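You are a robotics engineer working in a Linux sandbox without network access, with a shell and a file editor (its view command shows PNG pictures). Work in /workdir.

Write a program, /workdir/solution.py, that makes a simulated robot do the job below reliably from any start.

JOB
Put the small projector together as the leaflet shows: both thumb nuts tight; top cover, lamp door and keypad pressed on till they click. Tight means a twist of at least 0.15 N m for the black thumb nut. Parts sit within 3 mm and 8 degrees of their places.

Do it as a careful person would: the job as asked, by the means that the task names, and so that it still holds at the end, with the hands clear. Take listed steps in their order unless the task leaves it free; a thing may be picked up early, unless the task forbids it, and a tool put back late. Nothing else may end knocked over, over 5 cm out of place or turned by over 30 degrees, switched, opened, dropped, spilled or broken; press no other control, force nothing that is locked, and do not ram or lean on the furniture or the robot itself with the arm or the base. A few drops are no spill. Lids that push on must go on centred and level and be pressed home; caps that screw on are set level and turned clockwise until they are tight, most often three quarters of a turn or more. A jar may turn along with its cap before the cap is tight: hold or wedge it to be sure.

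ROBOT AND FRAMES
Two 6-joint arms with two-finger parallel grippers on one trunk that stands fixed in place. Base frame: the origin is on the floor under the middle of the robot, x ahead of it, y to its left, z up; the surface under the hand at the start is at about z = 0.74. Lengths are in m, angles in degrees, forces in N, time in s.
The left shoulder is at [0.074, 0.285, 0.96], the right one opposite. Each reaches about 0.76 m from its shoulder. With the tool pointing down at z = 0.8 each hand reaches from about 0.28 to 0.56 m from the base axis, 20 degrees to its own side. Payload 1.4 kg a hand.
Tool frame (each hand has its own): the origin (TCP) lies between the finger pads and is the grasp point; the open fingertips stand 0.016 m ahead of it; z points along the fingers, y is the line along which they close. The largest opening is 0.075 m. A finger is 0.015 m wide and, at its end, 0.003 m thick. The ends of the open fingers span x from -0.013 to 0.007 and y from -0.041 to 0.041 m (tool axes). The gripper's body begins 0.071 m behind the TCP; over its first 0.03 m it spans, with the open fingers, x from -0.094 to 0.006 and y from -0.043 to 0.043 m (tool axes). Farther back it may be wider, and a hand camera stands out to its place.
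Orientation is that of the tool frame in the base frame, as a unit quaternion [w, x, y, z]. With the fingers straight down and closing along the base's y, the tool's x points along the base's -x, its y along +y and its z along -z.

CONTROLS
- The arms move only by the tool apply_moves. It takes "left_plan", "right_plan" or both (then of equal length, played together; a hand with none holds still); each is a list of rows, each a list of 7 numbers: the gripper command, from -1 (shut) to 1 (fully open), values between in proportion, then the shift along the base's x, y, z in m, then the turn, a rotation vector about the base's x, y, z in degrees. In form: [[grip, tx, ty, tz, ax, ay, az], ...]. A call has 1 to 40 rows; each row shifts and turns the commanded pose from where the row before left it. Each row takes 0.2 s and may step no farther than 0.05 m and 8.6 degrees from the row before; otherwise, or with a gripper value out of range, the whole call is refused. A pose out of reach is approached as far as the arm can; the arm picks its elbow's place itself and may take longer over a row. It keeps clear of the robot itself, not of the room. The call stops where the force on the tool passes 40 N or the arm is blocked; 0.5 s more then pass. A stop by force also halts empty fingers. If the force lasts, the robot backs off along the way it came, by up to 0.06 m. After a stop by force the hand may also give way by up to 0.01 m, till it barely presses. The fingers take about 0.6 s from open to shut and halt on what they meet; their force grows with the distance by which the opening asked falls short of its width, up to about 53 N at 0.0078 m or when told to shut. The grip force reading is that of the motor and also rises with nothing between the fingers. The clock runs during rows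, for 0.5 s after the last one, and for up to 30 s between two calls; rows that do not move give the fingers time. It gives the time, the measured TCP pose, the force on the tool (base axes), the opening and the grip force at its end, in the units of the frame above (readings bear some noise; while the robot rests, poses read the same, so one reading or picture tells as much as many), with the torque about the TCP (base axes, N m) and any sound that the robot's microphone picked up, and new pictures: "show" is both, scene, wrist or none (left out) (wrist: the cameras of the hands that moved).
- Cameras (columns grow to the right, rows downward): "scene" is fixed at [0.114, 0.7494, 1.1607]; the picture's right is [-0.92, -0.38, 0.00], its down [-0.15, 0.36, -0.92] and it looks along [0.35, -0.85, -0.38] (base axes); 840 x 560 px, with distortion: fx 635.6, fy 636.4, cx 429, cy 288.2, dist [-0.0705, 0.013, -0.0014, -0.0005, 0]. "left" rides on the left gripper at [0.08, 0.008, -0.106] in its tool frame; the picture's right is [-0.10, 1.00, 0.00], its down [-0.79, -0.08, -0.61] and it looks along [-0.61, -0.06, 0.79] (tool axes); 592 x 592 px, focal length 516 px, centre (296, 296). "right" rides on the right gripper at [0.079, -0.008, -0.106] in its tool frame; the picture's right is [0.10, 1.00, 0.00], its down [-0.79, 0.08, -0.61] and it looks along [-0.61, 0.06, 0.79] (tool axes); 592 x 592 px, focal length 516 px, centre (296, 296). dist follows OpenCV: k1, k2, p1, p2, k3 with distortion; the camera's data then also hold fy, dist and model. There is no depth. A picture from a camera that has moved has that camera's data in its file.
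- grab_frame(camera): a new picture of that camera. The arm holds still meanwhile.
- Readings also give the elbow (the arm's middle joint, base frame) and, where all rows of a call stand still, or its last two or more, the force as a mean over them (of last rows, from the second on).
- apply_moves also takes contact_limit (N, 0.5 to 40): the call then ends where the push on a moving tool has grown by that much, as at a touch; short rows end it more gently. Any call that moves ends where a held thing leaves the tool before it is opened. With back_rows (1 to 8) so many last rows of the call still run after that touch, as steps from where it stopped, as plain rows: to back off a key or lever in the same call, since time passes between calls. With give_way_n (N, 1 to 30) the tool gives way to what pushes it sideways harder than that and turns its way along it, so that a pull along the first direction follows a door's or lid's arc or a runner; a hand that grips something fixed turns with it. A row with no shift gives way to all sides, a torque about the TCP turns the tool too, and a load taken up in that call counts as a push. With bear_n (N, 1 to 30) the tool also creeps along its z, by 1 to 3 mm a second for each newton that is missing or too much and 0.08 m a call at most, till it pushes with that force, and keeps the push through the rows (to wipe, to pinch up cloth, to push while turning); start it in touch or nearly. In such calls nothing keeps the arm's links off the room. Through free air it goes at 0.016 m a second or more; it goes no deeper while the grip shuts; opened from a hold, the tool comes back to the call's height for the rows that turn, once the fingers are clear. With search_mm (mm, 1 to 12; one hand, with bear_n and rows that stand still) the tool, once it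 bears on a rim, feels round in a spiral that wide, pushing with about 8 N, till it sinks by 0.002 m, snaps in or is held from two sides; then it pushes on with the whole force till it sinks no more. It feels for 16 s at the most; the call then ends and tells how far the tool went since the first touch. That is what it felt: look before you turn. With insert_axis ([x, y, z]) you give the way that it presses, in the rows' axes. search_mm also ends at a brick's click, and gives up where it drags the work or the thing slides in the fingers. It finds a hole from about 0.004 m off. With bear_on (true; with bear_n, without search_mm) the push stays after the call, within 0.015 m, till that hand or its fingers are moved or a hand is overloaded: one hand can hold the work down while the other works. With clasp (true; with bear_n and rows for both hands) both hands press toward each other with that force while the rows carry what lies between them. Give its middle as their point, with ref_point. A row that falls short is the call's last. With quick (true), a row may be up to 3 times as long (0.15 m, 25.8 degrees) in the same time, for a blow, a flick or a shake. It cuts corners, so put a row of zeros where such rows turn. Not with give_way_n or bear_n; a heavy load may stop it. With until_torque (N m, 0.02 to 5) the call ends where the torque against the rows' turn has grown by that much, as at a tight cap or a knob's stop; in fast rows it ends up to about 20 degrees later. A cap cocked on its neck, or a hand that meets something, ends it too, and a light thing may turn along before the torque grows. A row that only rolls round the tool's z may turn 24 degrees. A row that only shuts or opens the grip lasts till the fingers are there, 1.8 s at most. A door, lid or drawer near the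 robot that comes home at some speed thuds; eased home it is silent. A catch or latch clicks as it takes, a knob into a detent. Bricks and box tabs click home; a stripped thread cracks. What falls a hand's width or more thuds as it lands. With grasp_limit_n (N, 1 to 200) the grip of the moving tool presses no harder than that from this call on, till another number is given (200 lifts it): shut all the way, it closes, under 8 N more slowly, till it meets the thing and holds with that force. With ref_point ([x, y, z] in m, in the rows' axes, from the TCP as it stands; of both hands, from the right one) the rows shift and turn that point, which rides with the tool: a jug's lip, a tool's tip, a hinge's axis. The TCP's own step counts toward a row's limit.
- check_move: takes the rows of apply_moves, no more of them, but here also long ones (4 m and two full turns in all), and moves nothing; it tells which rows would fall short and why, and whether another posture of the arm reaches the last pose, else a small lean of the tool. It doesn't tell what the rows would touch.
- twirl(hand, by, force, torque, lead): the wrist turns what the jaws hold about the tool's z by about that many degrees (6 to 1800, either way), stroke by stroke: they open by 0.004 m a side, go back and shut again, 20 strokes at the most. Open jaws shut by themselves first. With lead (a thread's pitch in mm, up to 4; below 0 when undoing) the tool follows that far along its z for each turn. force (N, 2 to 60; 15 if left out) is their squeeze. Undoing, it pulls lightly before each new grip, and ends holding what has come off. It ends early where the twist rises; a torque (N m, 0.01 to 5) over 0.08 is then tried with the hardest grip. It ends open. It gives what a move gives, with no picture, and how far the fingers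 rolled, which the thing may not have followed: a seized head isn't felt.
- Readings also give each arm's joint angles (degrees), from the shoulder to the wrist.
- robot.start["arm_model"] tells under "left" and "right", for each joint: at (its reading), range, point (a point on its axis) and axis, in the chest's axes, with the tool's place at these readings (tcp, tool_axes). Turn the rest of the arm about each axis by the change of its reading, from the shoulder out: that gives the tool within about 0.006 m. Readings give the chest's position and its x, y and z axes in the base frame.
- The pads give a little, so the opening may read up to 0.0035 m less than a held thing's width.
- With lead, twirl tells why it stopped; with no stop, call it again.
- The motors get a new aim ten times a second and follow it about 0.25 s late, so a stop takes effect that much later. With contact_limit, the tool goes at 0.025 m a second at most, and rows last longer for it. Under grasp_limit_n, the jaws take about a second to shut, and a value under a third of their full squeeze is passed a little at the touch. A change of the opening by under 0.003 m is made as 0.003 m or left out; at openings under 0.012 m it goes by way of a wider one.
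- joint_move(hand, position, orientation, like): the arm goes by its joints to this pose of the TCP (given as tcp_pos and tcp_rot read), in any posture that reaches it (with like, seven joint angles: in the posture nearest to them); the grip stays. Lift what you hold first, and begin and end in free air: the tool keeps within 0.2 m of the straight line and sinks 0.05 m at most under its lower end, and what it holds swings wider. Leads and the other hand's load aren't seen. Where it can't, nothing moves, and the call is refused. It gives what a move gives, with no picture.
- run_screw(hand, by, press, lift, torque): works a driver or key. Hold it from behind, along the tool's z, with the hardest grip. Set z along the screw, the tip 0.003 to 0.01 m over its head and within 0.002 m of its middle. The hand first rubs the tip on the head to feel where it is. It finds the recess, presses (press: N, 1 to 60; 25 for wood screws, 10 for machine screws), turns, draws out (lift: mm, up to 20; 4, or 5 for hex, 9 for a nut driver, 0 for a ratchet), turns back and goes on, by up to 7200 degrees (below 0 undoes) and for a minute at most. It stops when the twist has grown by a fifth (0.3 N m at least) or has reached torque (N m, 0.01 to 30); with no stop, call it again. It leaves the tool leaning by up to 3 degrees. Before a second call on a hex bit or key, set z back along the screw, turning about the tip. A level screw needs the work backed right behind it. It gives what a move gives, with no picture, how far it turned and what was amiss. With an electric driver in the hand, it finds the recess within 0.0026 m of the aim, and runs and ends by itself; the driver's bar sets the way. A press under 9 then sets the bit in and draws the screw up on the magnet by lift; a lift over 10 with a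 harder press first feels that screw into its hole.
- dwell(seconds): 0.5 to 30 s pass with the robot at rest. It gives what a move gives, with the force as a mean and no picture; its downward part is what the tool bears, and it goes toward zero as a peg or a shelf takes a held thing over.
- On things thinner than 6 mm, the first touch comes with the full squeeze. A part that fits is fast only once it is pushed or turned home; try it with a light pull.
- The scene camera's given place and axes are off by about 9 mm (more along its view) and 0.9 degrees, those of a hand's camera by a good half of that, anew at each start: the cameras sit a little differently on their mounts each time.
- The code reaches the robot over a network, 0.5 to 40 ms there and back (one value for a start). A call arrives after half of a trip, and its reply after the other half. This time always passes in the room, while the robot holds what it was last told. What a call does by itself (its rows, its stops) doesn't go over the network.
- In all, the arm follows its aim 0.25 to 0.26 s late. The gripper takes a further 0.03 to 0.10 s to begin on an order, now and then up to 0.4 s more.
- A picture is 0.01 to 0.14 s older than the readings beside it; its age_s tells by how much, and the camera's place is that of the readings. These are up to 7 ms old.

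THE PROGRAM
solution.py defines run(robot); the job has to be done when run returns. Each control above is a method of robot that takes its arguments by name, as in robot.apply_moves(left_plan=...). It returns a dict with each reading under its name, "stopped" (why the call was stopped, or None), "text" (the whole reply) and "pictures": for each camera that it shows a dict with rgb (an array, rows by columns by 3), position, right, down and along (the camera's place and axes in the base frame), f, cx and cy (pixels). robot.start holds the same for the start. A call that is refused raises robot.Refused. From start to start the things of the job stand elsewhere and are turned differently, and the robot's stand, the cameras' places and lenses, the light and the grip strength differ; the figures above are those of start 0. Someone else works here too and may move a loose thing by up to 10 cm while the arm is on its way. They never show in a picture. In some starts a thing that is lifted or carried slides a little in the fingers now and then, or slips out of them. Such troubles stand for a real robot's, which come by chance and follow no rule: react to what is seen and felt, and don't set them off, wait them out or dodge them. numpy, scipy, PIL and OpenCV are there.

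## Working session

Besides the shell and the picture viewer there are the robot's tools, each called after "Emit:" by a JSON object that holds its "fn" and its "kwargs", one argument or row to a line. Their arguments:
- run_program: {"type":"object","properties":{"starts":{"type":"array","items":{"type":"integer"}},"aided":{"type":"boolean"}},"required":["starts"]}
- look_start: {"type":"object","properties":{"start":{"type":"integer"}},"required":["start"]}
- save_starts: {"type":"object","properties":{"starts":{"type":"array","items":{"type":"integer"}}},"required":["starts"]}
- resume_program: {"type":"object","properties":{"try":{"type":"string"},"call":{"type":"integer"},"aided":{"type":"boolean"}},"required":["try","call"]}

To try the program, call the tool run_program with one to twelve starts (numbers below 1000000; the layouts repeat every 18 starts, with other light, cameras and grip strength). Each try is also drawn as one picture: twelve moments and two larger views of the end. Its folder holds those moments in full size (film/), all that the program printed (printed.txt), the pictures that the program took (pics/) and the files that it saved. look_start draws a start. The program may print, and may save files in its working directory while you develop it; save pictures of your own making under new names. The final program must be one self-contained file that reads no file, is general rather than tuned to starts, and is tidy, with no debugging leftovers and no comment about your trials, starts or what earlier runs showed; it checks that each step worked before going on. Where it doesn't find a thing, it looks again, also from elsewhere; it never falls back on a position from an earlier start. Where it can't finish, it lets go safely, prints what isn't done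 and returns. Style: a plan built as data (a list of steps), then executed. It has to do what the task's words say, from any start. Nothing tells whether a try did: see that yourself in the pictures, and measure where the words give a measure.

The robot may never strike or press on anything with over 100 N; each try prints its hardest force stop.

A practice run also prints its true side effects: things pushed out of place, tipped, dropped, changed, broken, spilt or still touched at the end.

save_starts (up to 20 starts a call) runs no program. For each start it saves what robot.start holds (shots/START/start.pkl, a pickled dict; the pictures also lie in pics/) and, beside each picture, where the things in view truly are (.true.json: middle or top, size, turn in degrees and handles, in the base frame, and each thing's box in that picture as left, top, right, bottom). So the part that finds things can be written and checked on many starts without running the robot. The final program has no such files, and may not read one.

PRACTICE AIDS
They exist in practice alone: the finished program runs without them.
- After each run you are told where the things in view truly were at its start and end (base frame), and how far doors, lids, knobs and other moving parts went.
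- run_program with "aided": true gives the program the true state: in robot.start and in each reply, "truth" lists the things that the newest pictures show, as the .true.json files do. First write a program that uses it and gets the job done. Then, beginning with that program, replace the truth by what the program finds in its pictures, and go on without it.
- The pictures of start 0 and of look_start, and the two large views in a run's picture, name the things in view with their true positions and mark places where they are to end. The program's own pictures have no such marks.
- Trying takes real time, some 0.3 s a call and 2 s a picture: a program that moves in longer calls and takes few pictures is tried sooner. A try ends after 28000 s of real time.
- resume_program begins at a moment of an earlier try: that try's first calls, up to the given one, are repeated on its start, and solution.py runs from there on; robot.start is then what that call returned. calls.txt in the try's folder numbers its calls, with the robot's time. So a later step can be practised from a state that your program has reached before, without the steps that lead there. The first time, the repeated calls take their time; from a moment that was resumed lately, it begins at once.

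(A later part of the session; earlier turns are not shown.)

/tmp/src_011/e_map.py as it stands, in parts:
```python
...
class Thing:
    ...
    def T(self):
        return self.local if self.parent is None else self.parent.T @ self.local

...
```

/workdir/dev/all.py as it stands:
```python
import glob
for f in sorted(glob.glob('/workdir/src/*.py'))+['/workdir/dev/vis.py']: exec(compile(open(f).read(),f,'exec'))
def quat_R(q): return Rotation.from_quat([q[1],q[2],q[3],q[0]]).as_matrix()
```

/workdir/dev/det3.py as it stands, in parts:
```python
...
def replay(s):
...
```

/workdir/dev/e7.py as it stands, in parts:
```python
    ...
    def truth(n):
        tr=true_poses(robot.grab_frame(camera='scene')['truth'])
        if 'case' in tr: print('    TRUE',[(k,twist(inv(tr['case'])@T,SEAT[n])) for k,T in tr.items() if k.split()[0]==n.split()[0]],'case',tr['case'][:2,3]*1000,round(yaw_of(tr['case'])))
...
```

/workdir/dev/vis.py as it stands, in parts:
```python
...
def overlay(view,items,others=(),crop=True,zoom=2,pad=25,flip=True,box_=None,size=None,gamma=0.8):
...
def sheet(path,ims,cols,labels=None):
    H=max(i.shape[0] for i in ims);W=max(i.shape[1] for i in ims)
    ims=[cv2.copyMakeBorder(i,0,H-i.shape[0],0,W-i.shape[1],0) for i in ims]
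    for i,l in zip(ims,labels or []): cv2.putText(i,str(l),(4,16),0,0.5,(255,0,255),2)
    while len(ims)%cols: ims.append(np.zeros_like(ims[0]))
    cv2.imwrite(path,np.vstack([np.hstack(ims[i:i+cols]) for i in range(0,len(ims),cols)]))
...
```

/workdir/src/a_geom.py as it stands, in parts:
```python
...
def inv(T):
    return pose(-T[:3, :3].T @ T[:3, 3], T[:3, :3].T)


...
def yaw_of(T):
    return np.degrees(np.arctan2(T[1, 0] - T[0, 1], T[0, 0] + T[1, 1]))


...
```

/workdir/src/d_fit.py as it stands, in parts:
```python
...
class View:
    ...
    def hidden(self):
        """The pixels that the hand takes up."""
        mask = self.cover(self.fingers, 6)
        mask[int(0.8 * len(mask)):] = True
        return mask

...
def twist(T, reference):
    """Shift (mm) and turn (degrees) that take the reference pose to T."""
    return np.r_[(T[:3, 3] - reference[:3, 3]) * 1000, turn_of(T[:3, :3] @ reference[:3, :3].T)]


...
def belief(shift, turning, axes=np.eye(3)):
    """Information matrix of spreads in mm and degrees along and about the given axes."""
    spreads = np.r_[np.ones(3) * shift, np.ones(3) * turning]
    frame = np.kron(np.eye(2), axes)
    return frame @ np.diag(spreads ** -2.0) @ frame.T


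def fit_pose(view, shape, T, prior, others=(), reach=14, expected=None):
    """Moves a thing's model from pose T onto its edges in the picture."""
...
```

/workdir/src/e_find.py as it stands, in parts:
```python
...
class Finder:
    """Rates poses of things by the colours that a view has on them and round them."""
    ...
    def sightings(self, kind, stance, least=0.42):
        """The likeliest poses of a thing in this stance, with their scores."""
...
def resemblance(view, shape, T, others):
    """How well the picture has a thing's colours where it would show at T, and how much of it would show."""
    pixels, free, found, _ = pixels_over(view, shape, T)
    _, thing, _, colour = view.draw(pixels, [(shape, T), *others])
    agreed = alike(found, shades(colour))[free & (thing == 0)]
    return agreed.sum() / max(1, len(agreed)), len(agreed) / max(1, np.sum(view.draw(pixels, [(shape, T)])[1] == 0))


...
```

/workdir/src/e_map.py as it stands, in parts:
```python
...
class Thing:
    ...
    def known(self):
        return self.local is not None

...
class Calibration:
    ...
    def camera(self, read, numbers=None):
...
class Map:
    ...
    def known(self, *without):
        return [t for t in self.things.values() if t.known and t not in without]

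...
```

```bash
cd /workdir; cat src/j_job.py; cat dev/trace.py dev/aided.py dev/e13.py dev/det3.py
```

```text
# ---------------------------------------------------------------- the job

SQUEEZE = {"case": 50, "cover": 50}
ON_BENCH = np.array([1, 1, 0.2, 0.2, 0.2, 1])
LET_GO = np.array([1.2, 1.2, 2, 2, 2, 1.5])
TIGHT_READING, PITCH = 0.33, 0.0008
SEATED = np.array([0.3, 0.3, 0.3, 0.3, 0.3, 0.6])


class Job(Scout):
    """What the robot can do with the things on its bench."""

    def __init__(self, robot):
        super().__init__(robot)
        self.shunned, self.case_goal = [], None

    # ---- handling

    def pick(self, arm, thing, grip, start):
        """Takes a thing, whose pose the grip sees as start, and lifts it."""
        self.use(arm)
        self.world.put_turned(thing, start)
        goal = lambda: thing.T @ grip.G
        arm.grip = FULL_OPENING
        arm.travel(arm.above(goal(), FULL_OPENING, 0.016))
        self.world.loosen(thing, ON_BENCH * (1, 1, 0, 0, 0, 1))
        if not self.see(arm, thing):
            self.shunned.append(goal())
            raise Lost(thing)
        spare = grip.clearance(arm.relief(thing), thing.T)
        if not spare or not np.isfinite(strain(arm, goal())):
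            raise Trouble(f"no room to grip the {thing.kind.title}")
        arm.grip = grip.opening(max(TIGHT_ROOM, (TIGHT_ROOM + spare / 1000) / 2))
        reach = carry(thing.T, thing.shape.corners)[:, 2].max() - carry(goal(), FINGERTIP)[2]
        arm.settle(raised(goal(), min(reach, 0.016) + 0.008), 1.0, 4)
        arm.descend(goal())
        arm.set_grip(0.0, grasp_limit_n=SQUEEZE.get(thing.sort, 30))
        if abs(arm.opening - grip.width + 0.0008) > min(0.004, grip.width * 0.6):
            self.shunned.append(goal())
            raise Trouble(f"the fingers missed the {thing.kind.title}")
        moved = inv(arm.T) @ thing.T @ grip.G
        between = pose((moved[0, 3], 0, moved[2, 3]), ry(turn_of(moved)[1]))
        self.world.put(thing, arm.T @ between @ inv(grip.G), (1.2, 0.5, 1.2, 0.6, 0.8, 0.6), arm.eye)
        arm.held, thing.fitted = thing, False
        arm.go(arm.above(arm.T, spare=0.012 + 0.016 * (thing.sort in SQUEEZE)), pace=0.4)

    def check_hold(self, arm):
        if arm.opening < 0.0012:
            raise Trouble(f"the {arm.held.kind.title} has slipped out")

    def let_go(self, arm, T, spreads, host=None):
        """Opens as far as there is room, rises, and looks at the thing, which is taken to be at T."""
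        thing, grip = arm.held, Grip(inv(arm.held.local), arm.opening + 0.0005)
        spare = grip.clearance(arm.relief(), T)
        arm.set_grip(grip.opening(TIGHT_ROOM + max(0, spare - 2) / 2000))
        self.world.put(thing, T, spreads, host)
        arm.held = None
        self.withdraw(arm)
        return self.see(arm, thing)

    def withdraw(self, arm):
        """Straight up out of the work, and only then wide open."""
        arm.go(arm.above(arm.T, FULL_OPENING, 0.012), pace=0.4)
        arm.set_grip(FULL_OPENING)

    def set_down(self, arm, T):
        thing = arm.held
        goal = lambda height: raised(T, height) @ inv(thing.local)
        arm.travel(arm.above(goal(0), spare=0.02))
        self.check_hold(arm)
        self.see(arm)
        arm.settle(goal(0.012), 3.0, 3)
        arm.descend(goal(-0.0005), 0.1)
        at = thing.T
        if not self.let_go(arm, flat(*at[:2, 3], BENCH, yaw_of(at)), ON_BENCH * (2, 2, 1, 1, 1, 2)):
            raise Lost(thing)

    def stir(self, arm, T, radius):
        """Bears lightly on a rim and moves in a widening spiral, so that what is held can drop in."""
        turns = np.arange(1, 25) / 8
        path = [shifted(T, rz(360 * t)[:, 0] * radius * (1 + t) / 4) for t in turns] + [T]
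        arm.move([arm.aim_for(P, 3) for P in path], pace=0.2)

    def feel_in(self, arm, goal, S):
        """Lowers the held part past the rim that guides it; if it stays on the rim, learns from that."""
        thing, world = arm.held, self.world
        seat, host = SEATS[thing.name], world[SEATS[thing.name].host]
        first = max(seat.depth, seat.entry - 0.005)
        below_rim = lambda: (goal(seat.entry) - arm.T)[2, 3] > 0.0038
        arm.move([arm.aim_for(goal(seat.entry)), arm.aim_for(goal(first), 3)], pace=0.08)
        if not below_rim() or seat.shallow:
            self.stir(arm, goal(first), 0.005)
        if below_rim() and not seat.shallow:
            arm.move([arm.aim_for(goal(seat.depth), 3)], pace=0.1)
            return True
        world.flex(arm.eye)
        world.loosen(world["case"], ON_BENCH * (1, 1, 0, 0, 0, 0.5))
        if self.see(arm, thing, host) and seat.shallow and world.could_be_at(thing, host, raised(S, seat.depth)):
            return True
        world.touches(thing, host, raised(S, seat.entry))
        return False

    def peek(self, arm, T):
        """A pose beside T from which the camera sees as much as it can of the case past what is held."""
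        view, case = copy.copy(self.view), self.world["case"]

        def seen(P):
            view.camera, view.fingers = P @ inv(arm.eye.fingers), [(view.mask, P)]
            return Outline(view, case.shape, case.T, [(arm.held.shape, P @ arm.held.local)]).trust.sum()

        beside = [arm.above(shifted(T, rz(angle)[:, 0] * far)) for angle in range(0, 360, 30) for far in (0.03, 0.06)]
        return max([T] + [P for P in beside if strain(arm, P) < 4], key=seen)

    def line_up(self, arm, S):
        """Brings the held part over its place; returns the tool's pose as a function of the part's height."""
        thing = arm.held
        seat = SEATS[thing.name]
        host, case = self.world[seat.host], self.world["case"]
        goal = lambda height: raised(host.T @ S, height) @ inv(thing.local)
        over = arm.above(goal(seat.entry), spare=0.014)
        arm.travel(self.peek(arm, over) if thing.sort == "cover" else over)
        self.check_hold(arm)
        self.world.loosen(case, ON_BENCH * (0.5, 0.5, 0, 0, 0, 0.3))
        if not self.see(arm, host):
            raise Lost(case)
        if thing.sort == "cover":
            arm.go(over, pace=0.4)
        arm.settle(goal(seat.entry + 0.006), 0.9, 3)
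        self.see(arm)
        return goal

    def insert(self, arm, S):
        thing = arm.held
        seat = SEATS[thing.name]
        host = self.world[seat.host]
        goal = self.line_up(arm, S)
        for _ in range(3):
            arm.settle(goal(seat.entry + 0.004), 0.35, 7)
            if self.feel_in(arm, goal, S):
                break
            arm.go(raised(arm.T, 0.007), pace=0.1)
        else:
            raise Trouble(f"the {thing.kind.title} does not go in")
        if thing.sort == "nut":
            G = inv(thing.local)
            at = lambda angle: raised(host.T @ S @ flat(0, 0, 0, -angle), seat.depth) @ G
            S = S @ flat(0, 0, 0, -self.stroke(arm, at, swing_of(arm, at(0))[1])[0])
            goal = lambda height: raised(host.T @ S, height) @ G
        arm.go(goal(max(seat.depth, (arm.T - goal(0))[2, 3])))
        self.world.loosen(self.world["case"], ON_BENCH * (1, 1, 0, 0, 0, 0.5))
        rest = raised(S, seat.depth * seat.shallow)
        if not self.let_go(arm, host.T @ rest, LET_GO, host):
            raise Lost(thing)
        if self.is_seated(thing, rest):
            self.world.put(thing, host.T @ rest, SEATED, host)
            thing.fitted = True

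    def stroke(self, arm, at, span):
        """Turns a nut clockwise, bearing down so that the case stays put; tells how far, and whether it got stiff."""
        path = [arm.aim_for(at(angle), 6) for angle in np.linspace(0, span, int(span / 14) + 2)]
        stiff = arm.play([0.0] + path, pace=2, until_torque=0.13, grasp_limit_n=21) is not None
        if abs(arm.opening - 0.0215) > 0.003:
            raise Trouble("the fingers lost the thumb nut")
        return wrap(yaw_of(at(0) @ inv(arm.T)) - 120) + 120, stiff or arm.torque > 0.2

    def snug_up(self, arm, at, angles):
        """Turns on in small steps with a firm grip; tells whether the wrist came to bear the twist that is due."""
        arm.set_grip(0.0, grasp_limit_n=36)
        for angle in angles:
            arm.move([arm.aim_for(at(angle), 8)])
            if arm.torque > TIGHT_READING:
                return True
        return False

    def is_seated(self, thing, rest):
        middle = flat(*thing.kind.middle)
        off = min((twist(thing.local @ middle, S @ middle) for S in copies(thing.sort, rest)), key=lambda off: abs(off[5]))
        return length(off[:2]) < 2 and off[2] < 2 and length(off[3:5]) < 3 and (abs(off[5]) < 4 or thing.kind.symmetry == ROUND)

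    def recover(self):
        """After trouble: rises with what is held, or lets go of what is not, so that the work can go on."""
        arm = self.working
        thing = arm.held
        if thing is not None and (arm.opening < 0.0012 or arm.grip > 0):
            thing.local, thing.parent, arm.held, thing.last = None, None, None, thing.T
        if arm.held is not None:
            arm.go(arm.above(arm.T, spare=0.015), pace=0.3)
            return
        if arm.grip == 0:
            arm.set_grip(max(0.0125, arm.opening + 2 * TIGHT_ROOM))
        self.withdraw(arm)

    # ---- the steps of the plan

    def hop(self, thing, goals, final, reserved=()):
        """Takes a thing up and sets it on a free spot, or holds it for a goal; returns the arm and that goal."""
        if not thing.known:
            self.find(thing)
        arm = self.working
        if arm.held is not thing:
            arm, grip, start, _ = Route(self, thing, goals(), final, reserved).first_grip(self.shunned)
            if arm is None:
                raise Trouble(f"no grip reaches the {thing.kind.title}")
            self.pick(arm, thing, grip, start)
        self.check_hold(arm)
        self.see(arm)
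        T, is_goal, _ = Route(self, thing, goals(), final, reserved).destination(arm, Grip(inv(thing.local), arm.opening))
        if T is None:
            raise Trouble(f"there is no way on with the {thing.kind.title}")
        if is_goal:
            return arm, T
        self.set_down(arm, T)
        return arm, None

    def place_case(self):
        """One move toward a place of the case where the hands can work in it; tells whether it is there."""
        case = self.world["case"]
        if self.case_goal is None:
            self.case_goal = best_case_place(self)
            if gap_between(self.case_goal, case.T)[0] < 1e-6:
                return True
        T = self.case_goal
        for thing in self.world.known(case):
            if thing.name in SEATS and thing.sort != "cover" and (thing is self.working.held or in_the_way(thing, T, 0.015)):
                self.hop(thing, lambda: copies(thing.sort, T @ SEATS[thing.name].in_case),
                         lambda arm, tools: seat_cost(arm, thing.sort, tools), seated_scene(T, thing.name))
                return False
        arm, goal = self.hop(case, lambda: T[None], bench_cost)
        if goal is not None:
            self.case_goal = None
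            self.set_down(arm, goal)
        return False

    def fit(self, name):
        """One move of a part toward its place; tells whether it is there."""
        thing, seat = self.world[name], SEATS[name]
        host = self.world[seat.host]
        if not host.known:
            self.find(host)
        arm, goal = self.hop(thing, lambda: copies(thing.sort, host.T @ seat.S),
                             lambda arm, tools: seat_cost(arm, thing.sort, tools))
        if goal is not None:
            self.insert(arm, min(copies(thing.sort, seat.S), key=lambda S: gap_between(host.T @ S, goal)[1]))
        return thing.fitted

    def tighten(self, name):
        """Runs a thumb nut down its stud, stroke by stroke, and tightens it."""
        nut, case, seat = self.world[name], self.world["case"], SEATS[name]
        G, options = upright_grip(GRIPS["nut"][0][:3], 0, 0, 0, 0).G, []
        for arm in self.arms.values():
            for S in copies("nut", seat.S)[::2]:
                first, last = swing_of(arm, case.T @ S @ G)
                options.append((last - first + 40 * (arm is self.working), arm, S @ flat(0, 0, 0, -first), last - first))
        _, arm, S, span = max(options, key=lambda option: option[0])
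        if span < 30:
            raise Trouble("no hand can turn at the stud")
        at = lambda angle: raised(case.T @ S @ flat(0, 0, 0, -angle), (nut.local - S)[2, 3]) @ G
        self.use(arm)
        arm.grip = 0.04
        arm.travel(arm.above(at(0)))
        for _ in range(int(3400 / span) + 2):
            self.world.loosen(case, ON_BENCH * (1.5, 1.5, 0, 0, 0, 1))
            if not self.see(arm, case):
                raise Lost(case)
            arm.settle(at(0), 1.8, 3)
            angle, stiff = self.stroke(arm, at, span)
            tight = stiff and self.snug_up(arm, at, np.arange(angle + 1, min(angle + 30, span + 10), 2))
            nut.local[2, 3] = max(seat.S[2, 3], nut.local[2, 3] - PITCH * angle / 360 - tight)
            arm.move([arm.aim_for(at(wrap(yaw_of(at(0) @ inv(arm.T)) - 120) + 120)), 0.04])
            if tight:
                self.withdraw(arm)
                return True
            arm.move([arm.aim_for(raised(at(back), 0.003)) for back in np.linspace(angle, 0, int(angle / 22) + 2)], pace=3)
        raise Trouble("the thumb nut does not get tight")

# ======== development instrumentation
import pickle,time,traceback,os,io
np.set_printoptions(precision=1,suppress=True,linewidth=200)
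DEV=dict(log=[],t=0.0,truth={},pic=0,verbose=False,t0=time.time())
def say(*a): print(f"{DEV['t']:6.1f}",*a)
def extra(o): return {k:v for k,v in o.items() if not k.startswith('stopped in') and not any(k.startswith(p) for p in('left_','right_','chest','truth','pictures','text','time_s')) and 'allow a turn' not in k and v}
class Proxy:
    def __init__(s,r): s._r=r; s.start=r.start
    def __getattr__(s,n):
        f=getattr(s._r,n)
        def call(**k):
            o=f(**k); DEV['t']=o.get('time_s',DEV['t'])
            if n=='grab_frame': DEV['truth']=o.get('truth')
            elif extra(o): say('      !',n,{a:b for a,b in k.items() if 'plan' not in a},extra(o))
            return o
        return call
def wrap_(cls,name,before=None,after=None):
    f=getattr(cls,name)
    def g(self,*a,**k):
        c=before(self,*a,**k) if before else None
        r=f(self,*a,**k)
        if after: after(self,r,c,*a,**k)
        return r
    setattr(cls,name,g)
_obs=Map.observe
def observe_(self,view,thing,slack=None):
    T=thing.T; f=_obs(self,view,thing,slack); d=twist(f.T,T)
    if f.count>=25 and (DEV['verbose'] or not thing.fitted): view.__dict__.setdefault('notes',[]).append(f"{thing.name}{'' if slack is None else '~'} {f.share:.2f}/{f.count}"+(f" s{f.surprise:.0f}" if f.surprise>8 else '')+(f" d{length(d[:3]):.1f},{length(d[3:]):.1f}")+('' if f.good else ' REJ'))
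    return f
Map.observe=observe_
def snap(job,arm,view):
    DEV['log'].append(dict(t=DEV['t'],hand=arm.hand,jpg=cv2.imencode('.jpg',np.clip(view.raw,0,255).astype(np.uint8),[1,96])[1],f=view.f,centre=view.centre,cam=view.camera,tool=arm.T,opening=arm.opening,things={t.name:t.T for t in job.world.known()},truth=DEV['truth'],held=arm.held and arm.held.name))
def after_see(job,r,c,arm,*w):
    snap(job,arm,job.view); say(f"    see#{len(DEV['log'])-1}",' | '.join(getattr(job.view,'notes',[])))
wrap_(Job,'see',after=after_see)
wrap_(Arm,'settle',before=lambda a,*x,**k:DEV['t'],after=lambda a,r,c,T,*x,**k:say('    settled',a.miss(T),'%.0fs'%(DEV['t']-c)))
wrap_(Arm,'descend',after=lambda a,r,c,T,*x,**k:say('    descended',a.miss(T)))
wrap_(Arm,'set_grip',after=lambda a,r,c,o,**k:o==0 and say('    closed %.1f'%(a.opening*1000),a.reply[a.hand+'_grasp_force']))
wrap_(Job,'pick',before=lambda j,a,t,g,s:say('  PICK',t.name,a.hand,'at',s[:2,3]*1000,'tilt %.0f w %.0f'%(tilt_of(s@g.G),g.width*1000)))
wrap_(Job,'set_down',before=lambda j,a,T:say('  SET',a.held.name,T[:2,3]*1000,round(yaw_of(T))))
wrap_(Job,'insert',before=lambda j,a,S:say('  INSERT',a.held.name))
wrap_(Job,'feel_in',after=lambda j,r,c,a,goal,*e:say('    felt',r,twist(a.T,goal(0)),a.reply[a.hand+'_contact_force']))
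def after_seated(j,r,c,t,rest):
    S=min(copies(t.sort,rest),key=lambda S:gap_between(t.local,S)[1]); say('    seated' if r else '    NOT SEATED',twist(t.local,S))
wrap_(Job,'is_seated',after=after_seated)
def after_play(a,r,c,path,*x,**k): DEV.setdefault('moves',[]).append(dict(t=DEV['t'],side=a.side,before=c,aim=a.aim,prev=([c[0]]*2+[x for x in path if np.ndim(x)])[-2],read=a.read,F=a.reply[a.hand+'_contact_force'],M=a.reply[a.hand+'_wrist_torque'],why=r,held=a.held and a.held.name,opening=a.opening))
wrap_(Arm,'play',before=lambda a,*x,**k:(a.aim,a.read),after=after_play)
wrap_(Map,'could_be_at',after=lambda w,r,c,t,h,S:say('    could be',r,w.relation(t,h,S)[0],np.sqrt(np.diag(w.relation(t,h,S)[2]))))
wrap_(Job,'stir',after=lambda j,r,c,a,T,*x:say('    stirred',twist(a.T,T),a.force))
wrap_(Job,'stroke',after=lambda j,r,c,a,at,*x:say('    stroke',r,twist(a.T,at(r[0])),a.force,a.torque,'%.1f'%(a.opening*1000)))
wrap_(Job,'snug_up',after=lambda j,r,c,a,*x:say('    snug',r,a.torque))
def dump(job,path,step):
    w=job.world; name=lambda p:None if p is None else p.name if isinstance(p,Thing) else [h for h in SIDES if w.eyes[h] is p][0]
    pickle.dump(dict(step=step,t=DEV['t'],P=w.P,bare=job.bench.bare,working=job.working and job.working.hand,
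        eyes={h:(e.numbers,e.fingers,e.viewed,e.mount) for h,e in w.eyes.items()},
        things={n:(name(t.parent),{k:v for k,v in t.__dict__.items() if k not in('parent','kind','shape','slot')}) for n,t in w.things.items()},
        arms={h:(a.aim,a.bias,a.grip,a.gain,a.held and a.held.name,a.read,a.opening) for h,a in job.arms.items()}),open(path,'wb'))
def restore(robot,blob):
    d=pickle.loads(blob); job=Job.__new__(Job); st=robot.start
    fake={'pictures':{h:dict(position=[0,0,0],right=[1,0,0],down=[0,1,0],along=[0,0,1]) for h in SIDES}}
    for h in SIDES:
        R=d['arms'][h][5]; q=Rotation.from_matrix(R[:3,:3]).as_quat(); fake.update({h+'_tcp_pos':R[:3,3],h+'_tcp_rot':[q[3],*q[:3]],h+'_opening':d['arms'][h][6],h+'_contact_force':[0,0,0],h+'_wrist_torque':[0,0,0]})
    robot.start=fake; Job.__init__(job,robot); w=job.world; w.P=d['P']; job.bench.bare=d['bare']; job.working=job.arms.get(d['working']); DEV['t']=d['t']
    for h,v in d['eyes'].items(): e=w.eyes[h]; e.numbers,e.fingers,e.viewed,e.mount=v; e.set_reading(job.arms[h].read)
    for n,(p,v) in d['things'].items(): w[n].__dict__.update(v); w[n].parent=None if p is None else w.eyes[p] if p in SIDES else w[p]
    for h,v in d['arms'].items(): a=job.arms[h]; a.aim,a.bias,a.grip,a.gain=v[:4]; a.held=v[4] and w[v[4]]
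    return job,d['step']
def finish():
    pickle.dump(DEV['log'],open('log.pkl','wb')); pickle.dump(DEV.get('moves'),open('moves.pkl','wb')); print('real %.0f s, cpu %.0f s'%(time.time()-DEV['t0'],time.process_time()))
TN={'case':'projector bottom case','cover':'projector top cover','holder':'slotted module holder','wheel':'colour wheel cassette','optics':'optical unit','fan':'exhaust fan','lamp':'lamp cartridge','ballast':'ballast card','blower':'lamp blower','mains':'mains board','filter':'pleated filter','speaker':'small loudspeaker','spacer':'board spacer','video':'video board','nut':'black thumb nut','keypad':'keypad','door':'lamp door'}
def true_pose(k,t):
    T=flat(*t['centre'][:2],t['foot_top_z'][0],t['yaw'])
    return T@flat(0,0.0185,0) if k=='optics' else T
def detect_truth(job):
    w=job.world
    for t in DEV['truth'] or []:
        k=[k for k,n in TN.items() if n==t['name']]
        if not k: continue
        k=k[0]; T=true_pose(k,t); mine=[x for x in w.things.values() if x.sort==k]
        if any(x.known and (len(mine)==1 or gap_between(x.T,T)[0]<.015) for x in mine): continue
        x=[x for x in mine if not x.known]
        if x: w.put(x[0],T,np.array([1,1,.2,.1,.1,.7])); say('   truth',x[0].name,t['centre'],t['size'],t['yaw'],t['tilt'],t['foot_top_z'])
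def mark_bench(job,view):
    g=job.bench.points.reshape(-1,2); px=view.project(np.c_[g,np.full(len(g),BENCH)]); ok=view.inside(px,2)&(carry(inv(view.camera),np.c_[g,np.full(len(g),BENCH)])[:,2]>.05)
    r,gr,b=view.rgb[px[ok,1].astype(int),px[ok,0].astype(int)].T
    job.bench.bare.reshape(-1)[np.flatnonzero(ok)[(gr>60)&(r<.87*gr)&(r>.5*gr)&(b>1.15*gr)&(b<1.6*gr)]]=1
def survey(job):
    for h in('left','right'):
        a=job.arms[h]; job.park(a)
    for h in('left','right'):
        a=job.arms[h]; v=a.look(); s,a.eye.fingers=a.find_fingers(v); job.world.aim(v); detect_truth(job)
    job.robot.grab_frame(camera='scene'); detect_truth(job)
    for side in(1,-1):
        for x,y in((.3,.5),(.5,.5),(.68,.45),(.68,.15),(.5,.15),(.32,.15)):
            a=job.look_at(np.array([x,y*side,BENCH]))
            if a: job.see(a); detect_truth(job); mark_bench(job,job.view)
    job.bench.bare|=job.bench.covered([(t.shape,t.T) for t in job.world.known()])
    say('missing',[t.name for t in job.world.things.values() if not t.known]); cv2.imwrite('bench.png',job.bench.bare[::-1,::-1]*255)
def find_(job,thing):
    for p in (thing.last[:3,3],):
        a=job.look_at(p,.3); job.see(a); detect_truth(job)
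    if not thing.known: job.robot.grab_frame(camera='scene'); detect_truth(job)
    if not thing.known: raise RuntimeError('lost '+thing.name)
Job.find=find_
def report(job):
    tr=job.robot.grab_frame(camera='scene')['truth']; c=[true_pose('case',t) for t in tr if t['name']==TN['case']]
    for t in tr:
        k=[k for k,n in TN.items() if n==t['name']]
        if c and k and gap_between(true_pose(k[0],t),c[0])[0]<.13: L=inv(c[0])@true_pose(k[0],t); print('   TRUE',k[0],L[:3,3]*1000,round(yaw_of(L)),t['tilt'],t['size'])
def steps(job,plan,first=0):
    for i,(f,*a) in list(enumerate(plan))[first:]:
        say('STEP',i,f,a); dump(job,f'state{i}.pkl',i); job.shunned=[]
        for n in range(10):
            try:
                if getattr(job,f)(*a): break
            except Trouble as e:
                say('  TROUBLE',e); job.recover()
                if isinstance(e,Lost): t=e.thing; t.last=t.T; t.local=None; t.parent=None
        else: raise RuntimeError('gave up')
    dump(job,f'state{len(plan)}.pkl',len(plan))
def nuts_truth(job):
    tr=job.robot.grab_frame(camera='scene')['truth']; c=[t for t in tr if t['name']==TN['case']]
    say('   T case',[(t['centre'][:2],t['yaw']) for t in c],[(t['name'][-5:],t['centre'],t['yaw'],t['tilt'],t['foot_top_z']) for t in tr if t['name'] in(TN['nut'],TN['cover'],TN['door'],TN['keypad']) and t['centre'][2]>.77])
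def show(arm,tag,T):
    h=arm.hand; say(tag,twist(arm.T,T),arm.reply[h+'_contact_force'],arm.reply[h+'_wrist_torque'])
def press(job,thing,spot,top=30):
    yaws=np.arange(0,360,15); opts=[]
    for arm in job.arms.values():
        for tilt in(0,10,20,30):
            for yaw in yaws:
                G=upright_grip(spot,yaw,tilt,0,0).G; opts.append((float(strain(arm,thing.T@G))+((tilt-20*(thing.name=='door'))/15)**2+.5*(arm is not job.working),arm,G))
    c,arm,G=min(opts,key=lambda o:o[0]); job.use(arm); say('  PRESS',thing.name,arm.hand,'tilt %.0f'%tilt_of(G),joints_of(arm.side,thing.T@G))
    arm.travel(raised(thing.T@G,.03)); job.see(arm,thing); arm.set_grip(0.0); arm.settle(raised(thing.T@G,.006),1,3); T=thing.T@G
    for f in range(2,top+1,4):
        why=arm.play([arm.aim_for(T,f)],pace=.3); show(arm,'   push %d'%f,T)
        if why: break
    arm.go(T,pace=.4); show(arm,'   eased',T); job.withdraw(arm); job.see(arm); nuts_truth(job)
def put_on(job,n):
    t=job.world[n]; seat=SEATS[n]; host=job.world[seat.host]; goal=None
    while goal is None: arm,goal=job.hop(t,lambda:copies(t.sort,host.T@seat.S),lambda a,P:seat_cost(a,t.sort,P))
    S=min(copies(t.sort,seat.S),key=lambda S:gap_between(host.T@S,goal)[1]); goal=job.line_up(arm,S); arm.settle(goal(seat.entry+.004),.35,7)
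    arm.move([arm.aim_for(goal(seat.entry)),arm.aim_for(goal(.002),3)],pace=.08); show(arm,'  down',goal(0)); nuts_truth(job)
    job.stir(arm,goal(.002),.005); nuts_truth(job); job.see(arm)
    z=(arm.T-goal(0))[2,3]+.001; arm.go(goal(z)); job.let_go(arm,raised(host.T@S,z),LET_GO,host); say('  rests',twist(t.local,S)); nuts_truth(job)
def run(robot):
    robot=Proxy(robot); job,_=restore(robot,BLOB); w=job.world
    try:
        for a in job.arms.values(): a.resync()
        for n in('spacer 1','spacer 2','video'): w[n].local[2,3]+=.001
        w.put(w['keypad'],flat(.325,.092,BENCH,-96),ON_BENCH); w.put(w['door'],flat(.426,.391,BENCH,148),ON_BENCH)
        for n,spot,k in(('cover',(0,5,COVER_HEIGHT),23),('keypad',(0,0,12.7),24),('door',(0,0,18),25)):
            put_on(job,n); press(job,w[n],spot); dump(job,f'state{k}.pkl',k)
    except Exception: traceback.print_exc(file=__import__('sys').stdout)
    finally: finish()
# replay of logged surveys through Scout.scan
exec(open('/workdir/dev/sv.py').read().split("if __name__=='__main__' and")[0])
V='-v' in sys.argv
def replay(s):
    d=survey_log(s)
    class R:
        start=pickle.load(open(f'/workdir/shots/{s}/start.pkl','rb'))
        def grab_frame(camera): return dict(pictures={camera:R.l['pic']})
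    j=Scout(R); views=[]; t0=time.time(); truth={}; j.all=[]
    for i,l in enumerate(d['log']):
        a=j.arms[l['hand']]; R.l=l; a.opening=l['opening']; a.read=l['read']
        for t in l['truth'] or []: truth[(t['name'],tuple(t['centre']))]=t
        if i<2: a.go=lambda *x:None; a.find_fingers(); continue
        t1=time.time(); c=j.scan(a); views.append(j.view.without_colours()); j.all.append((j.view,c))
        if V: print(i,l['hand'],'%.1fs'%(time.time()-t1),' '.join(f'{t.name}:{t.merit:.2f}' for t in c))
    j.ground_all(); j.chart(views); j.truth=true_poses(list(truth.values())); j.cpu=time.time()-t0
    return j
def judge(s,j):
    w=j.world; pairs=[]
    for t in w.known():
        c=[T for n,T in j.truth.items() if n.split()[0]==t.sort]
        if c: pairs.append((t,min(c,key=lambda T:gap_between(T,t.T)[0])))
    good=[(t,T) for t,T in pairs if gap_between(T,t.T)[0]<.05 and lean_of(t.T)<45]
    A=np.array([t.T[:2,3] for t,T in good]);B=np.array([T[:2,3] for t,T in good]); a,b=A-A.mean(0),B-B.mean(0)
    ang=np.degrees(np.arctan2((a[:,0]*b[:,1]-a[:,1]*b[:,0]).sum(),(a*b).sum())); M=flat(*B.mean(0),0,ang)@flat(*-A.mean(0),0)
    out=[]
    for t,T in pairs:
        e=twist(M@t.T,T); y=wrap(e[5],360/t.kind.symmetry) if t.kind.symmetry<ROUND else 0
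        if length(e[:2])>2.5 or abs(e[2])>1.2 or abs(y)>2.5 or lean_of(t.T)>1.5: out.append(f'{t.name} {e[:3].round(0)} y{y:.0f} lean{lean_of(t.T):.0f}')
    print(s,'cpu %.0f'%j.cpu,'missing',[t.name for t in j.missing()],'shift',((B-A).mean(0)*1000).round(0),round(ang,1),'facing',[round(float(w[n].facing),2) for n in TWO_FACED],'| '+'; '.join(out))
def chart(j):
    b=j.bench; im=np.dstack([(b.room()>0)*150,(b.votes[0]>0)*60,b.top*60]).astype(np.uint8)
    for t in j.world.known():
        x,y=b.cells(carry(t.T,t.shape.corners)); cv2.polylines(im,[cv2.convexHull(np.c_[y,x].astype(np.int32))],True,(255,255,255))
    return im[::-1,::-1].copy()
if sys.argv[0].endswith('det3.py'):
    ims=[]
    for s in [a for a in sys.argv[1:] if a[0]!='-']:
        j=replay(s); judge(s,j); ims.append(chart(j)); cv2.imwrite(f'/workdir/v/chart{s}.png',ims[-1])
```

```bash
cd /workdir; cat dev/sv.py dev/det4.py dev/e14.py; python dev/det3.py 9 16 1 -v 2>&1 | tail -60
```

```text
exec(open('/workdir/dev/all.py').read()); exec(open('/workdir/dev/aid.py').read())
def survey_log(s):
    d=pickle.load(open(glob.glob(f'/workdir/runs/020_start{s}/survey.pkl')[0],'rb'))
    for l in d['log']: l['pic']['rgb']=cv2.imdecode(l['pic']['rgb'],1)
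    return d
if __name__=='__main__' and len(sys.argv)>1 and sys.argv[0].endswith('sv.py'):
    d=survey_log(sys.argv[1]); sheet('/workdir/v/s.jpg',[cv2.resize(l['pic']['rgb'][::-1,::-1,::-1],(380,380),interpolation=cv2.INTER_AREA) for l in d['log']],5,list(range(14)))
# crops of a kind at its true place in replayed surveys
exec(open('/workdir/dev/det3.py').read().split("if sys.argv[0]")[0])
names=sys.argv[1].split(','); ims=[]; lab=[]
for s in sys.argv[2:]:
    j=replay(s); w=j.world
    for n in names:
        ref=w['case']; T=w[n].T if w[n].known else ref.T@inv(j.truth['case'])@j.truth[n]
        for i,(v,c) in enumerate(j.all):
            v.camera=v.eye.camera(v.read); v.fingers=[(v.mask,v.camera@v.eye.fingers)]; sh=w[n].shape; oth=[(t.shape,t.T) for t in w.known(w[n],w['leaflet'])]
            r=resemblance(v,sh,T,oth)
            if r[1]<.6: continue
            f=fit_pose(v,sh,T,belief(5,1),oth,14); r=resemblance(v,sh,f.T,oth); r2=resemblance(v,sh,f.T@HALF_TURN,oth)
            F=Finder(v,v.hidden,v.cover([(sh,f.T)])); sk=max([a for a,_ in F.sightings(w[n].sort,0,.2)]+[0])
            p=v.project(carry(f.T,w[n].kind.middle))[0].astype(int); b=(max(0,p[0]-55),max(0,p[1]-55),p[0]+55,p[1]+55)
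            ims+=[overlay(v,[],box_=b,zoom=1.8),overlay(v,[(sh,f.T)],oth,box_=b,zoom=1.8)]; lab+=[f'{s}/{i+2} sk{sk:.2f}',f'{f.share:.2f} r{r[0]:.2f}/{r2[0]:.2f}']
sheet('/workdir/v/s.jpg',ims,8,lab)
PLACES=np.array([(x,y,BENCH+.01) for x in np.arange(.21,.79,.03) for y in np.arange(-.63,.64,.03)])
def run(robot):
    robot=Proxy(robot); job=Job(robot); log=[]
    def shot(a):
        r=robot._r.grab_frame(camera=a.hand); p=r['pictures'][a.hand]; DEV['truth']=r.get('truth')
        log.append(dict(hand=a.hand,pic={**p,'rgb':cv2.imencode('.jpg',np.asarray(p['rgb']),[1,97])[1]},opening=a.opening,read=a.read,truth=r.get('truth'),t=r.get('time_s')))
        v=View(p,np.eye(4)); v.eye,v.read=a.eye,camera_pose(p)@inv(a.eye.mount); v.mask=gripper_shape(a.opening,.8); job.world.attend(v); return v
    try:
        L={}
        for a in job.arms.values(): job.park(a)
        for a in job.arms.values():
            v=shot(a); s,a.eye.fingers=a.find_fingers(v); job.world.aim(v); L[a]=lookouts(a,v,PLACES)
        w=np.ones(len(PLACES))
        for a in job.arms.values():
            poses,costs,shown=L[a]; mine=np.clip(.6+PLACES[:,1]*a.side/.3,0,1); job.use(a)
            for k in range(6):
                far=np.linalg.norm(poses[:,:3,3]-a.T[:3,3],axis=1)+np.linalg.norm(poses[:,:3,0]-a.T[:3,0],axis=1)*.2
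                gain=shown@(w*mine); i=np.argmax(gain/(1+.1*costs+.6*far)); w=w*(1-.8*shown[i])
                a.travel(poses[i],.92); shot(a); say(a.hand,poses[i][:3,3]*1000,(w>.5).sum()) if k==5 else None
    except Exception: traceback.print_exc(file=__import__('sys').stdout)
    finally:
        st=robot.start; pickle.dump(dict(log=log,mounts={h:e.mount for h,e in job.world.eyes.items()}),open('survey.pkl','wb')); print('real %.0f'%(time.time()-DEV['t0']),time.process_time())
2 left 3.6s door:2.82
3 left 3.1s cover:3.22 nut 1:1.69 video:1.94 door:2.82 nut 2:1.37
4 left 2.3s 
5 left 3.1s 
6 left 1.0s cover:3.22 door:2.82
7 left 3.5s nut 1:1.69 cover:3.22 keypad:2.04 video:1.94 blower:2.10 nut 2:1.37 wheel:1.32
8 right 3.5s lamp:2.08 ballast:1.33 spacer 1:1.85 speaker:1.88 mains:1.59
9 right 4.3s cover:3.22 ballast:1.33 keypad:2.04 case:2.19 fan:1.48 spacer 1:1.89 blower:2.10 speaker:1.88 spacer 2:1.82 mains:1.69
10 right 1.6s cover:3.22 video:1.94 mains:1.69 case:2.19
11 right 2.3s lamp:2.08 spacer 1:1.89 mains:1.69
12 right 3.2s lamp:2.08 optics:1.89 holder:2.51
13 right 1.4s cover:3.22 nut 1:1.69 keypad:2.04 video:1.94 fan:1.48 door:2.82 blower:2.10 case:2.19
9 cpu 34 missing ['fan', 'filter'] shift [-7.  0.] -0.2 facing [0.0, 1.68, 0.91] | wheel [-122.  592.   -8.] y30 lean0; fan [-1.  0.  0.] y-180 lean0; ballast [-2.  0.  3.] y1 lean8
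2 left 2.6s door:2.78 video:1.50
3 left 2.4s keypad:2.48 door:2.78 video:1.50 nut 1:1.93
4 left 1.3s door:2.78
5 left 2.2s cover:2.81 door:2.78 video:1.50
6 left 1.7s keypad:2.48 video:1.50 nut 1:1.93
7 left 1.6s door:2.78
8 right 3.8s lamp:2.15 blower:2.09 holder:2.45 fan:1.85 ballast:1.62 speaker:1.55
9 right 3.1s nut 2:1.80 blower:2.09 holder:2.45 optics:1.89 spacer 1:1.59 fan:1.85 ballast:1.62 speaker:1.79 wheel:1.56
10 right 1.8s spacer 2:1.20 speaker:1.80 holder:2.45
11 right 2.8s lamp:2.15 nut 2:1.80 holder:2.45 optics:1.89 filter:1.55 fan:1.85 mains:1.65 blower:2.09 ballast:1.62 wheel:1.56
12 right 0.8s lamp:2.15 holder:2.45 fan:1.85 mains:1.65 blower:2.09
13 right 2.5s spacer 2:1.81 nut 2:1.80 holder:2.45 optics:1.89 filter:1.82 video:1.50 nut 1:1.93 fan:1.85 mains:1.65 blower:2.09 ballast:1.62 cover:2.81 wheel:1.56
16 cpu 27 missing ['case'] shift [13. -1.] -0.7 facing [1.63, 0.6, 0.0] | speaker [-1. -2.  0.] y0 lean0
2 left 2.5s video:1.52 keypad:2.47
3 left 2.8s video:1.71 keypad:2.47 door:2.70 spacer 1:1.81 speaker:1.80 nut 1:1.84 nut 2:1.81
4 left 2.0s video:1.71 door:2.70
5 left 3.5s video:1.71 fan:1.54 spacer 1:1.96 optics:1.87 speaker:1.80 nut 1:1.84 nut 2:1.81 mains:1.52
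6 left 2.1s nut 2:1.81 nut 1:1.84
7 left 1.7s door:2.70 keypad:2.47
8 right 2.8s ballast:1.36
9 right 2.8s spacer 2:1.86 blower:2.43 lamp:2.27
10 right 3.1s holder:2.59 wheel:1.21 blower:2.62 spacer 2:1.88 lamp:2.27
11 right 2.7s holder:2.59 ballast:1.36 wheel:1.21 optics:1.87 blower:2.62 spacer 2:1.88 lamp:2.27 mains:1.88
12 right 1.5s 
13 right 1.3s ballast:1.36 blower:2.62 spacer 2:1.88 lamp:2.27 mains:1.88
1 cpu 30 missing ['case', 'cover', 'fan', 'filter'] shift [6. 8.] 0.9 facing [0.07, 0.0, 0.0] | lamp [ 1. -3. -0.] y-0 lean0; blower [-0. -3.  0.] y-0 lean0; mains [ 2. -2.  0.] y-1 lean0; video [-1.  3. -0.] y0 lean0
```

```bash
cd /workdir; cat > dev/det5.py <<'E'
# shows the logged views of a survey with what was found in them
exec(open('/workdir/dev/det3.py').read().split("if sys.argv[0]")[0])
s=sys.argv[1]; j=replay(s); ims=[]
for i in map(int,sys.argv[2:]):
    v,c=j.all[i-2]; v.camera=v.eye.camera(v.read)
    ims.append(overlay(v,[(t.shape,t.T) for t in c if t.known],zoom=1))
sheet('/workdir/v/s.jpg',ims,3,sys.argv[2:])
E
cat dev/vis.py dev/aid.py dev/all.py; python dev/det5.py 9 7 11 12
```

```text
import pickle,sys,time
np.set_printoptions(precision=2,suppress=True,linewidth=170)
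def camT(pic): return pose(pic['position'],Rotation.from_matrix(np.array([pic['right'],pic['down'],pic['along']]).T).as_matrix())
def overlay(view,items,others=(),crop=True,zoom=2,pad=25,flip=True,box_=None,size=None,gamma=0.8):
    im=(255*np.clip(view.rgb/255,0,1)**gamma).astype(np.uint8)[:,:,::-1]
    os_=[Outline(view,s,T,[o for o in list(others)+list(items) if o[1] is not T],most=3000) for s,T in items]
    pts=np.vstack([o.spots for o in os_]+[np.zeros((0,2))])
    lo=np.zeros(2,int);hi=np.array(view.size)
    if crop and len(pts): lo=np.maximum(pts.min(0)-pad,0).astype(int);hi=np.minimum(pts.max(0)+pad,view.size).astype(int)
    if box_ is not None: lo,hi=np.array(box_[:2]),np.array(box_[2:])
    if size: zoom=size/max(hi-lo)
    im=cv2.resize(im[lo[1]:hi[1],lo[0]:hi[0]],None,fx=zoom,fy=zoom,interpolation=cv2.INTER_CUBIC)
    for o in os_:
        if not len(o): continue
        o.search(4); m=np.abs(o.found)+9*(o.quality<0.15); m=m.min(1)
        for p,mm in zip(o.spots,m):
            cv2.circle(im,tuple(int(v) for v in ((p-lo+0.5)*zoom-0.5)*16),14,(0,255,0) if mm<0.8 else (0,255,255) if mm<1.8 else (0,0,255),-1,cv2.LINE_AA,4)
    return im[::-1,::-1].copy() if flip else im
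def sheet(path,ims,cols,labels=None):
    H=max(i.shape[0] for i in ims);W=max(i.shape[1] for i in ims)
    ims=[cv2.copyMakeBorder(i,0,H-i.shape[0],0,W-i.shape[1],0) for i in ims]
    for i,l in zip(ims,labels or []): cv2.putText(i,str(l),(4,16),0,0.5,(255,0,255),2)
    while len(ims)%cols: ims.append(np.zeros_like(ims[0]))
    cv2.imwrite(path,np.vstack([np.hstack(ims[i:i+cols]) for i in range(0,len(ims),cols)]))
def refine(build,params,free,obs,rounds=3,reach=6,sd=2.0,others=lambda i:(),each=False):
    """obs: list of [view,T,prior,expected]; fits params (dict) and poses together"""
    p0=dict(params)
    for r in range(rounds):
        n=len(free)
        H=np.zeros((n+6*len(obs),)*2);data=[]
        for i,(view,T,prior,exp) in enumerate(obs):
            if i==0 or each:
                bb=(lambda p:build(p,i)) if each else build
                shape=bb(params); dv=[(bb({**params,k:params[k]+0.01}).corners-shape.corners)/0.01 for k in free]
            o=Outline(view,shape,T,others(i),most=2500); o.search(reach if r<rounds-1 else 3)
            D=np.zeros((len(o),3,n))
            for si in np.unique(o.solid):
                m=o.solid==si; a=shape.starts[si]; c=shape.solids[si].corners
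                X=np.c_[c-c.mean(0),np.ones(len(c))]; W=np.c_[o.points[m]-c.mean(0),np.ones(m.sum())]@np.linalg.pinv(X)
                for j in range(n): D[m,:,j]=W@dv[j][a:a+len(c)]
            data.append((o,o.points.copy(),D))
        dp=np.zeros(n)
        for spread in ((3,2,2,1.5,1) if r<rounds-1 else (1.5,1,1)):
            H[:]=0;g=np.zeros(len(H))
            for i,((view,T,prior,exp),(o,P,D)) in enumerate(zip(obs,data)):
                o.points=P+D@dp; R=view.camera[:3,:3]
                miss,w,seen,sl=o.misses(inv(view.camera)@T,spread); sl=sl@R.T
                J=np.c_[np.einsum('nc,ncj->nj',sl@T[:3,:3],D),sl/1000,np.radians(np.cross(carry(view.camera,seen)-T[:3,3],sl))]
                ix=np.r_[0:n,n+6*i:n+6*i+6]; H[np.ix_(ix,ix)]+=(J.T*w)@J; g[ix]+=(J.T*w)@miss
                jx=ix[n:]; H[np.ix_(jx,jx)]+=prior; g[jx]-=prior@twist(T,exp)
            H[range(n),range(n)]+=1/sd**2; g[:n]-=(np.array([params[k]-p0[k] for k in free])+dp)/sd**2
            x=np.linalg.solve(H,g); dp+=x[:n]
            for i,ob in enumerate(obs): ob[1]=twisted(ob[1],x[n+6*i:n+6*i+6])
        params={**params,**{k:params[k]+dp[j] for j,k in enumerate(free)}}
    s=np.sqrt(np.diag(np.linalg.inv(H)))[:n]
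    print('  '.join(f'{k}={params[k]:.2f}'+(f'({s[j]:.1f})' if s[j]>0.1 else '') for j,k in enumerate(free)))
    return params
import pickle,time
np.set_printoptions(precision=2,suppress=True,linewidth=170)
TN={'case':'projector bottom case','cover':'projector top cover','holder':'slotted module holder','wheel':'colour wheel cassette','optics':'optical unit','fan':'exhaust fan','lamp':'lamp cartridge','ballast':'ballast card','blower':'lamp blower','mains':'mains board','filter':'pleated filter','speaker':'small loudspeaker','spacer':'board spacer','video':'video board','nut':'black thumb nut','keypad':'keypad','door':'lamp door'}
def true_poses(truth):
    out={}
    for k,n in TN.items():
        c=[t for t in truth if t['name']==n]
        for i,t in enumerate(c):
            T=flat(*t['centre'][:2],t['foot_top_z'][0],t['yaw'])
            if k=='optics': T=T@flat(0,0.0185,0)
            out[k+(f' {i+1}' if k in('nut','spacer') else '')]=T
    if 'holder' not in out and 'wheel' in out and abs(out['wheel'][2,3]-.748)<.001: out['holder']=raised(out['wheel'],-0.008)
    return out
def begin(robot):
    st=robot.start
    world=Map({h:inv(tool_pose(st,h))@camera_pose(st['pictures'][h]) for h in SIDES})
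    arms={h:Arm(robot,h,world) for h in SIDES}
    for n,T in true_poses(st['truth']).items(): world.put(world[n],T,np.array([1,1,.2,.1,.1,.7]))
    return world,arms
def extra(o): return {k:v for k,v in o.items() if not any(k.startswith(p) for p in('left_','right_','chest','truth','pictures','text','time_s')) and 'allow a turn' not in k and v}
import glob
for f in sorted(glob.glob('/workdir/src/*.py'))+['/workdir/dev/vis.py']: exec(compile(open(f).read(),f,'exec'))
def quat_R(q): return Rotation.from_quat([q[1],q[2],q[3],q[0]]).as_matrix()
```

View /workdir/v/s.jpg

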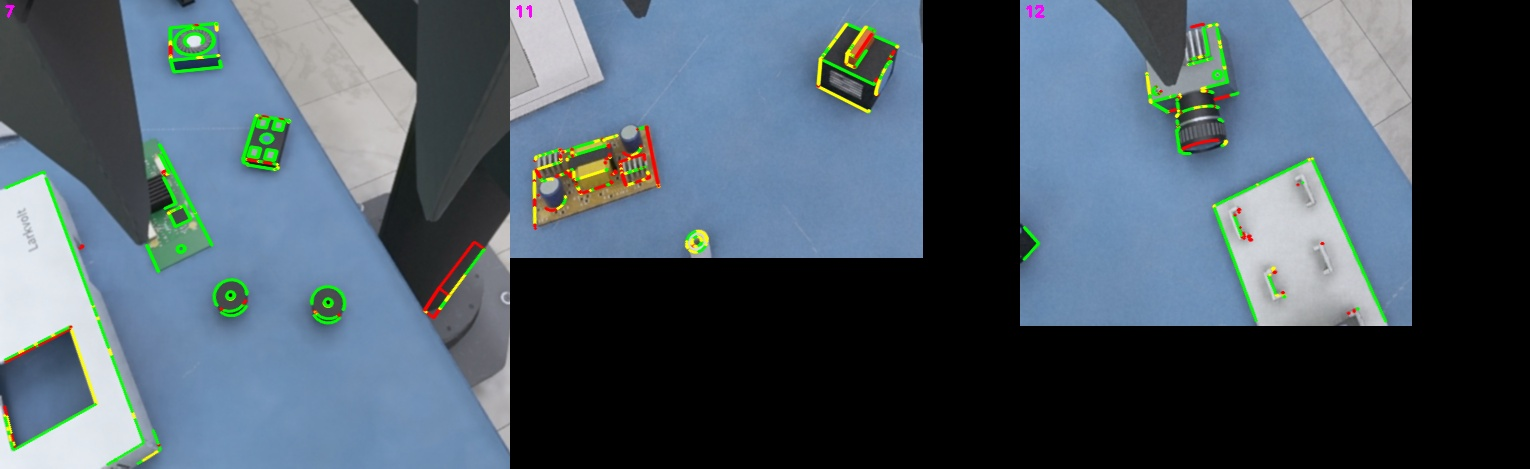

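```bash
cd /workdir; cat > /tmp/t.py <<'E'
import sys; sys.argv=['x']
exec(open('/workdir/dev/det3.py').read().split("if sys.argv[0]")[0])
j=replay('16'); w=j.world; T=w['cover'].T@inv(j.truth['cover'])@j.truth['case']; print(T[:3,3],yaw_of(T)); ims=[];lab=[]
for i,(v,c) in enumerate(j.all):
    v.camera=v.eye.camera(v.read); v.fingers=[(v.mask,v.camera@v.eye.fingers)]; sh=w['case'].shape; oth=[(t.shape,t.T) for t in w.known(w['leaflet'])]
    r=resemblance(v,sh,T,oth)
    if r[1]<.15: continue
    f=fit_pose(v,sh,T,belief(5,1),oth,14); r=resemblance(v,sh,f.T,oth)
    F=Finder(v,v.hidden,np.ones(v.hidden.shape,bool)); sk=[(round(a,2),twist(P,f.T)[[0,1,5]].round()) for a,P in F.sightings('case',0,.2)]
    print(i+2,f.share,f.count,r,sk); ims.append(overlay(v,[(sh,f.T)],oth,crop=False,zoom=.7)); lab.append(i+2)
sheet('/workdir/v/s.jpg',ims,4,lab)
E
python /tmp/t.py
```

```text
[ 0.57 -0.03  0.74] -87.11947713647544
11 0.8555666868267836 900 (np.float64(0.6271968589719257), np.float64(0.6620730976632714)) [(0.71, array([ 306., -251.,  -91.])), (0.63, array([ 293., -101.,  -76.])), (0.7, array([ 306., -257.,   84.])), (0.61, array([ 293., -117.,  -26.]))]
13 0.9045882998973556 852 (np.float64(0.6041427656955953), np.float64(0.760707002039429)) [(0.72, array([ 298., -111.,  -80.])), (0.7, array([ 298., -111.,  101.])), (0.63, array([269.,  22.,   5.])), (0.59, array([298., -91., -36.]))]
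```

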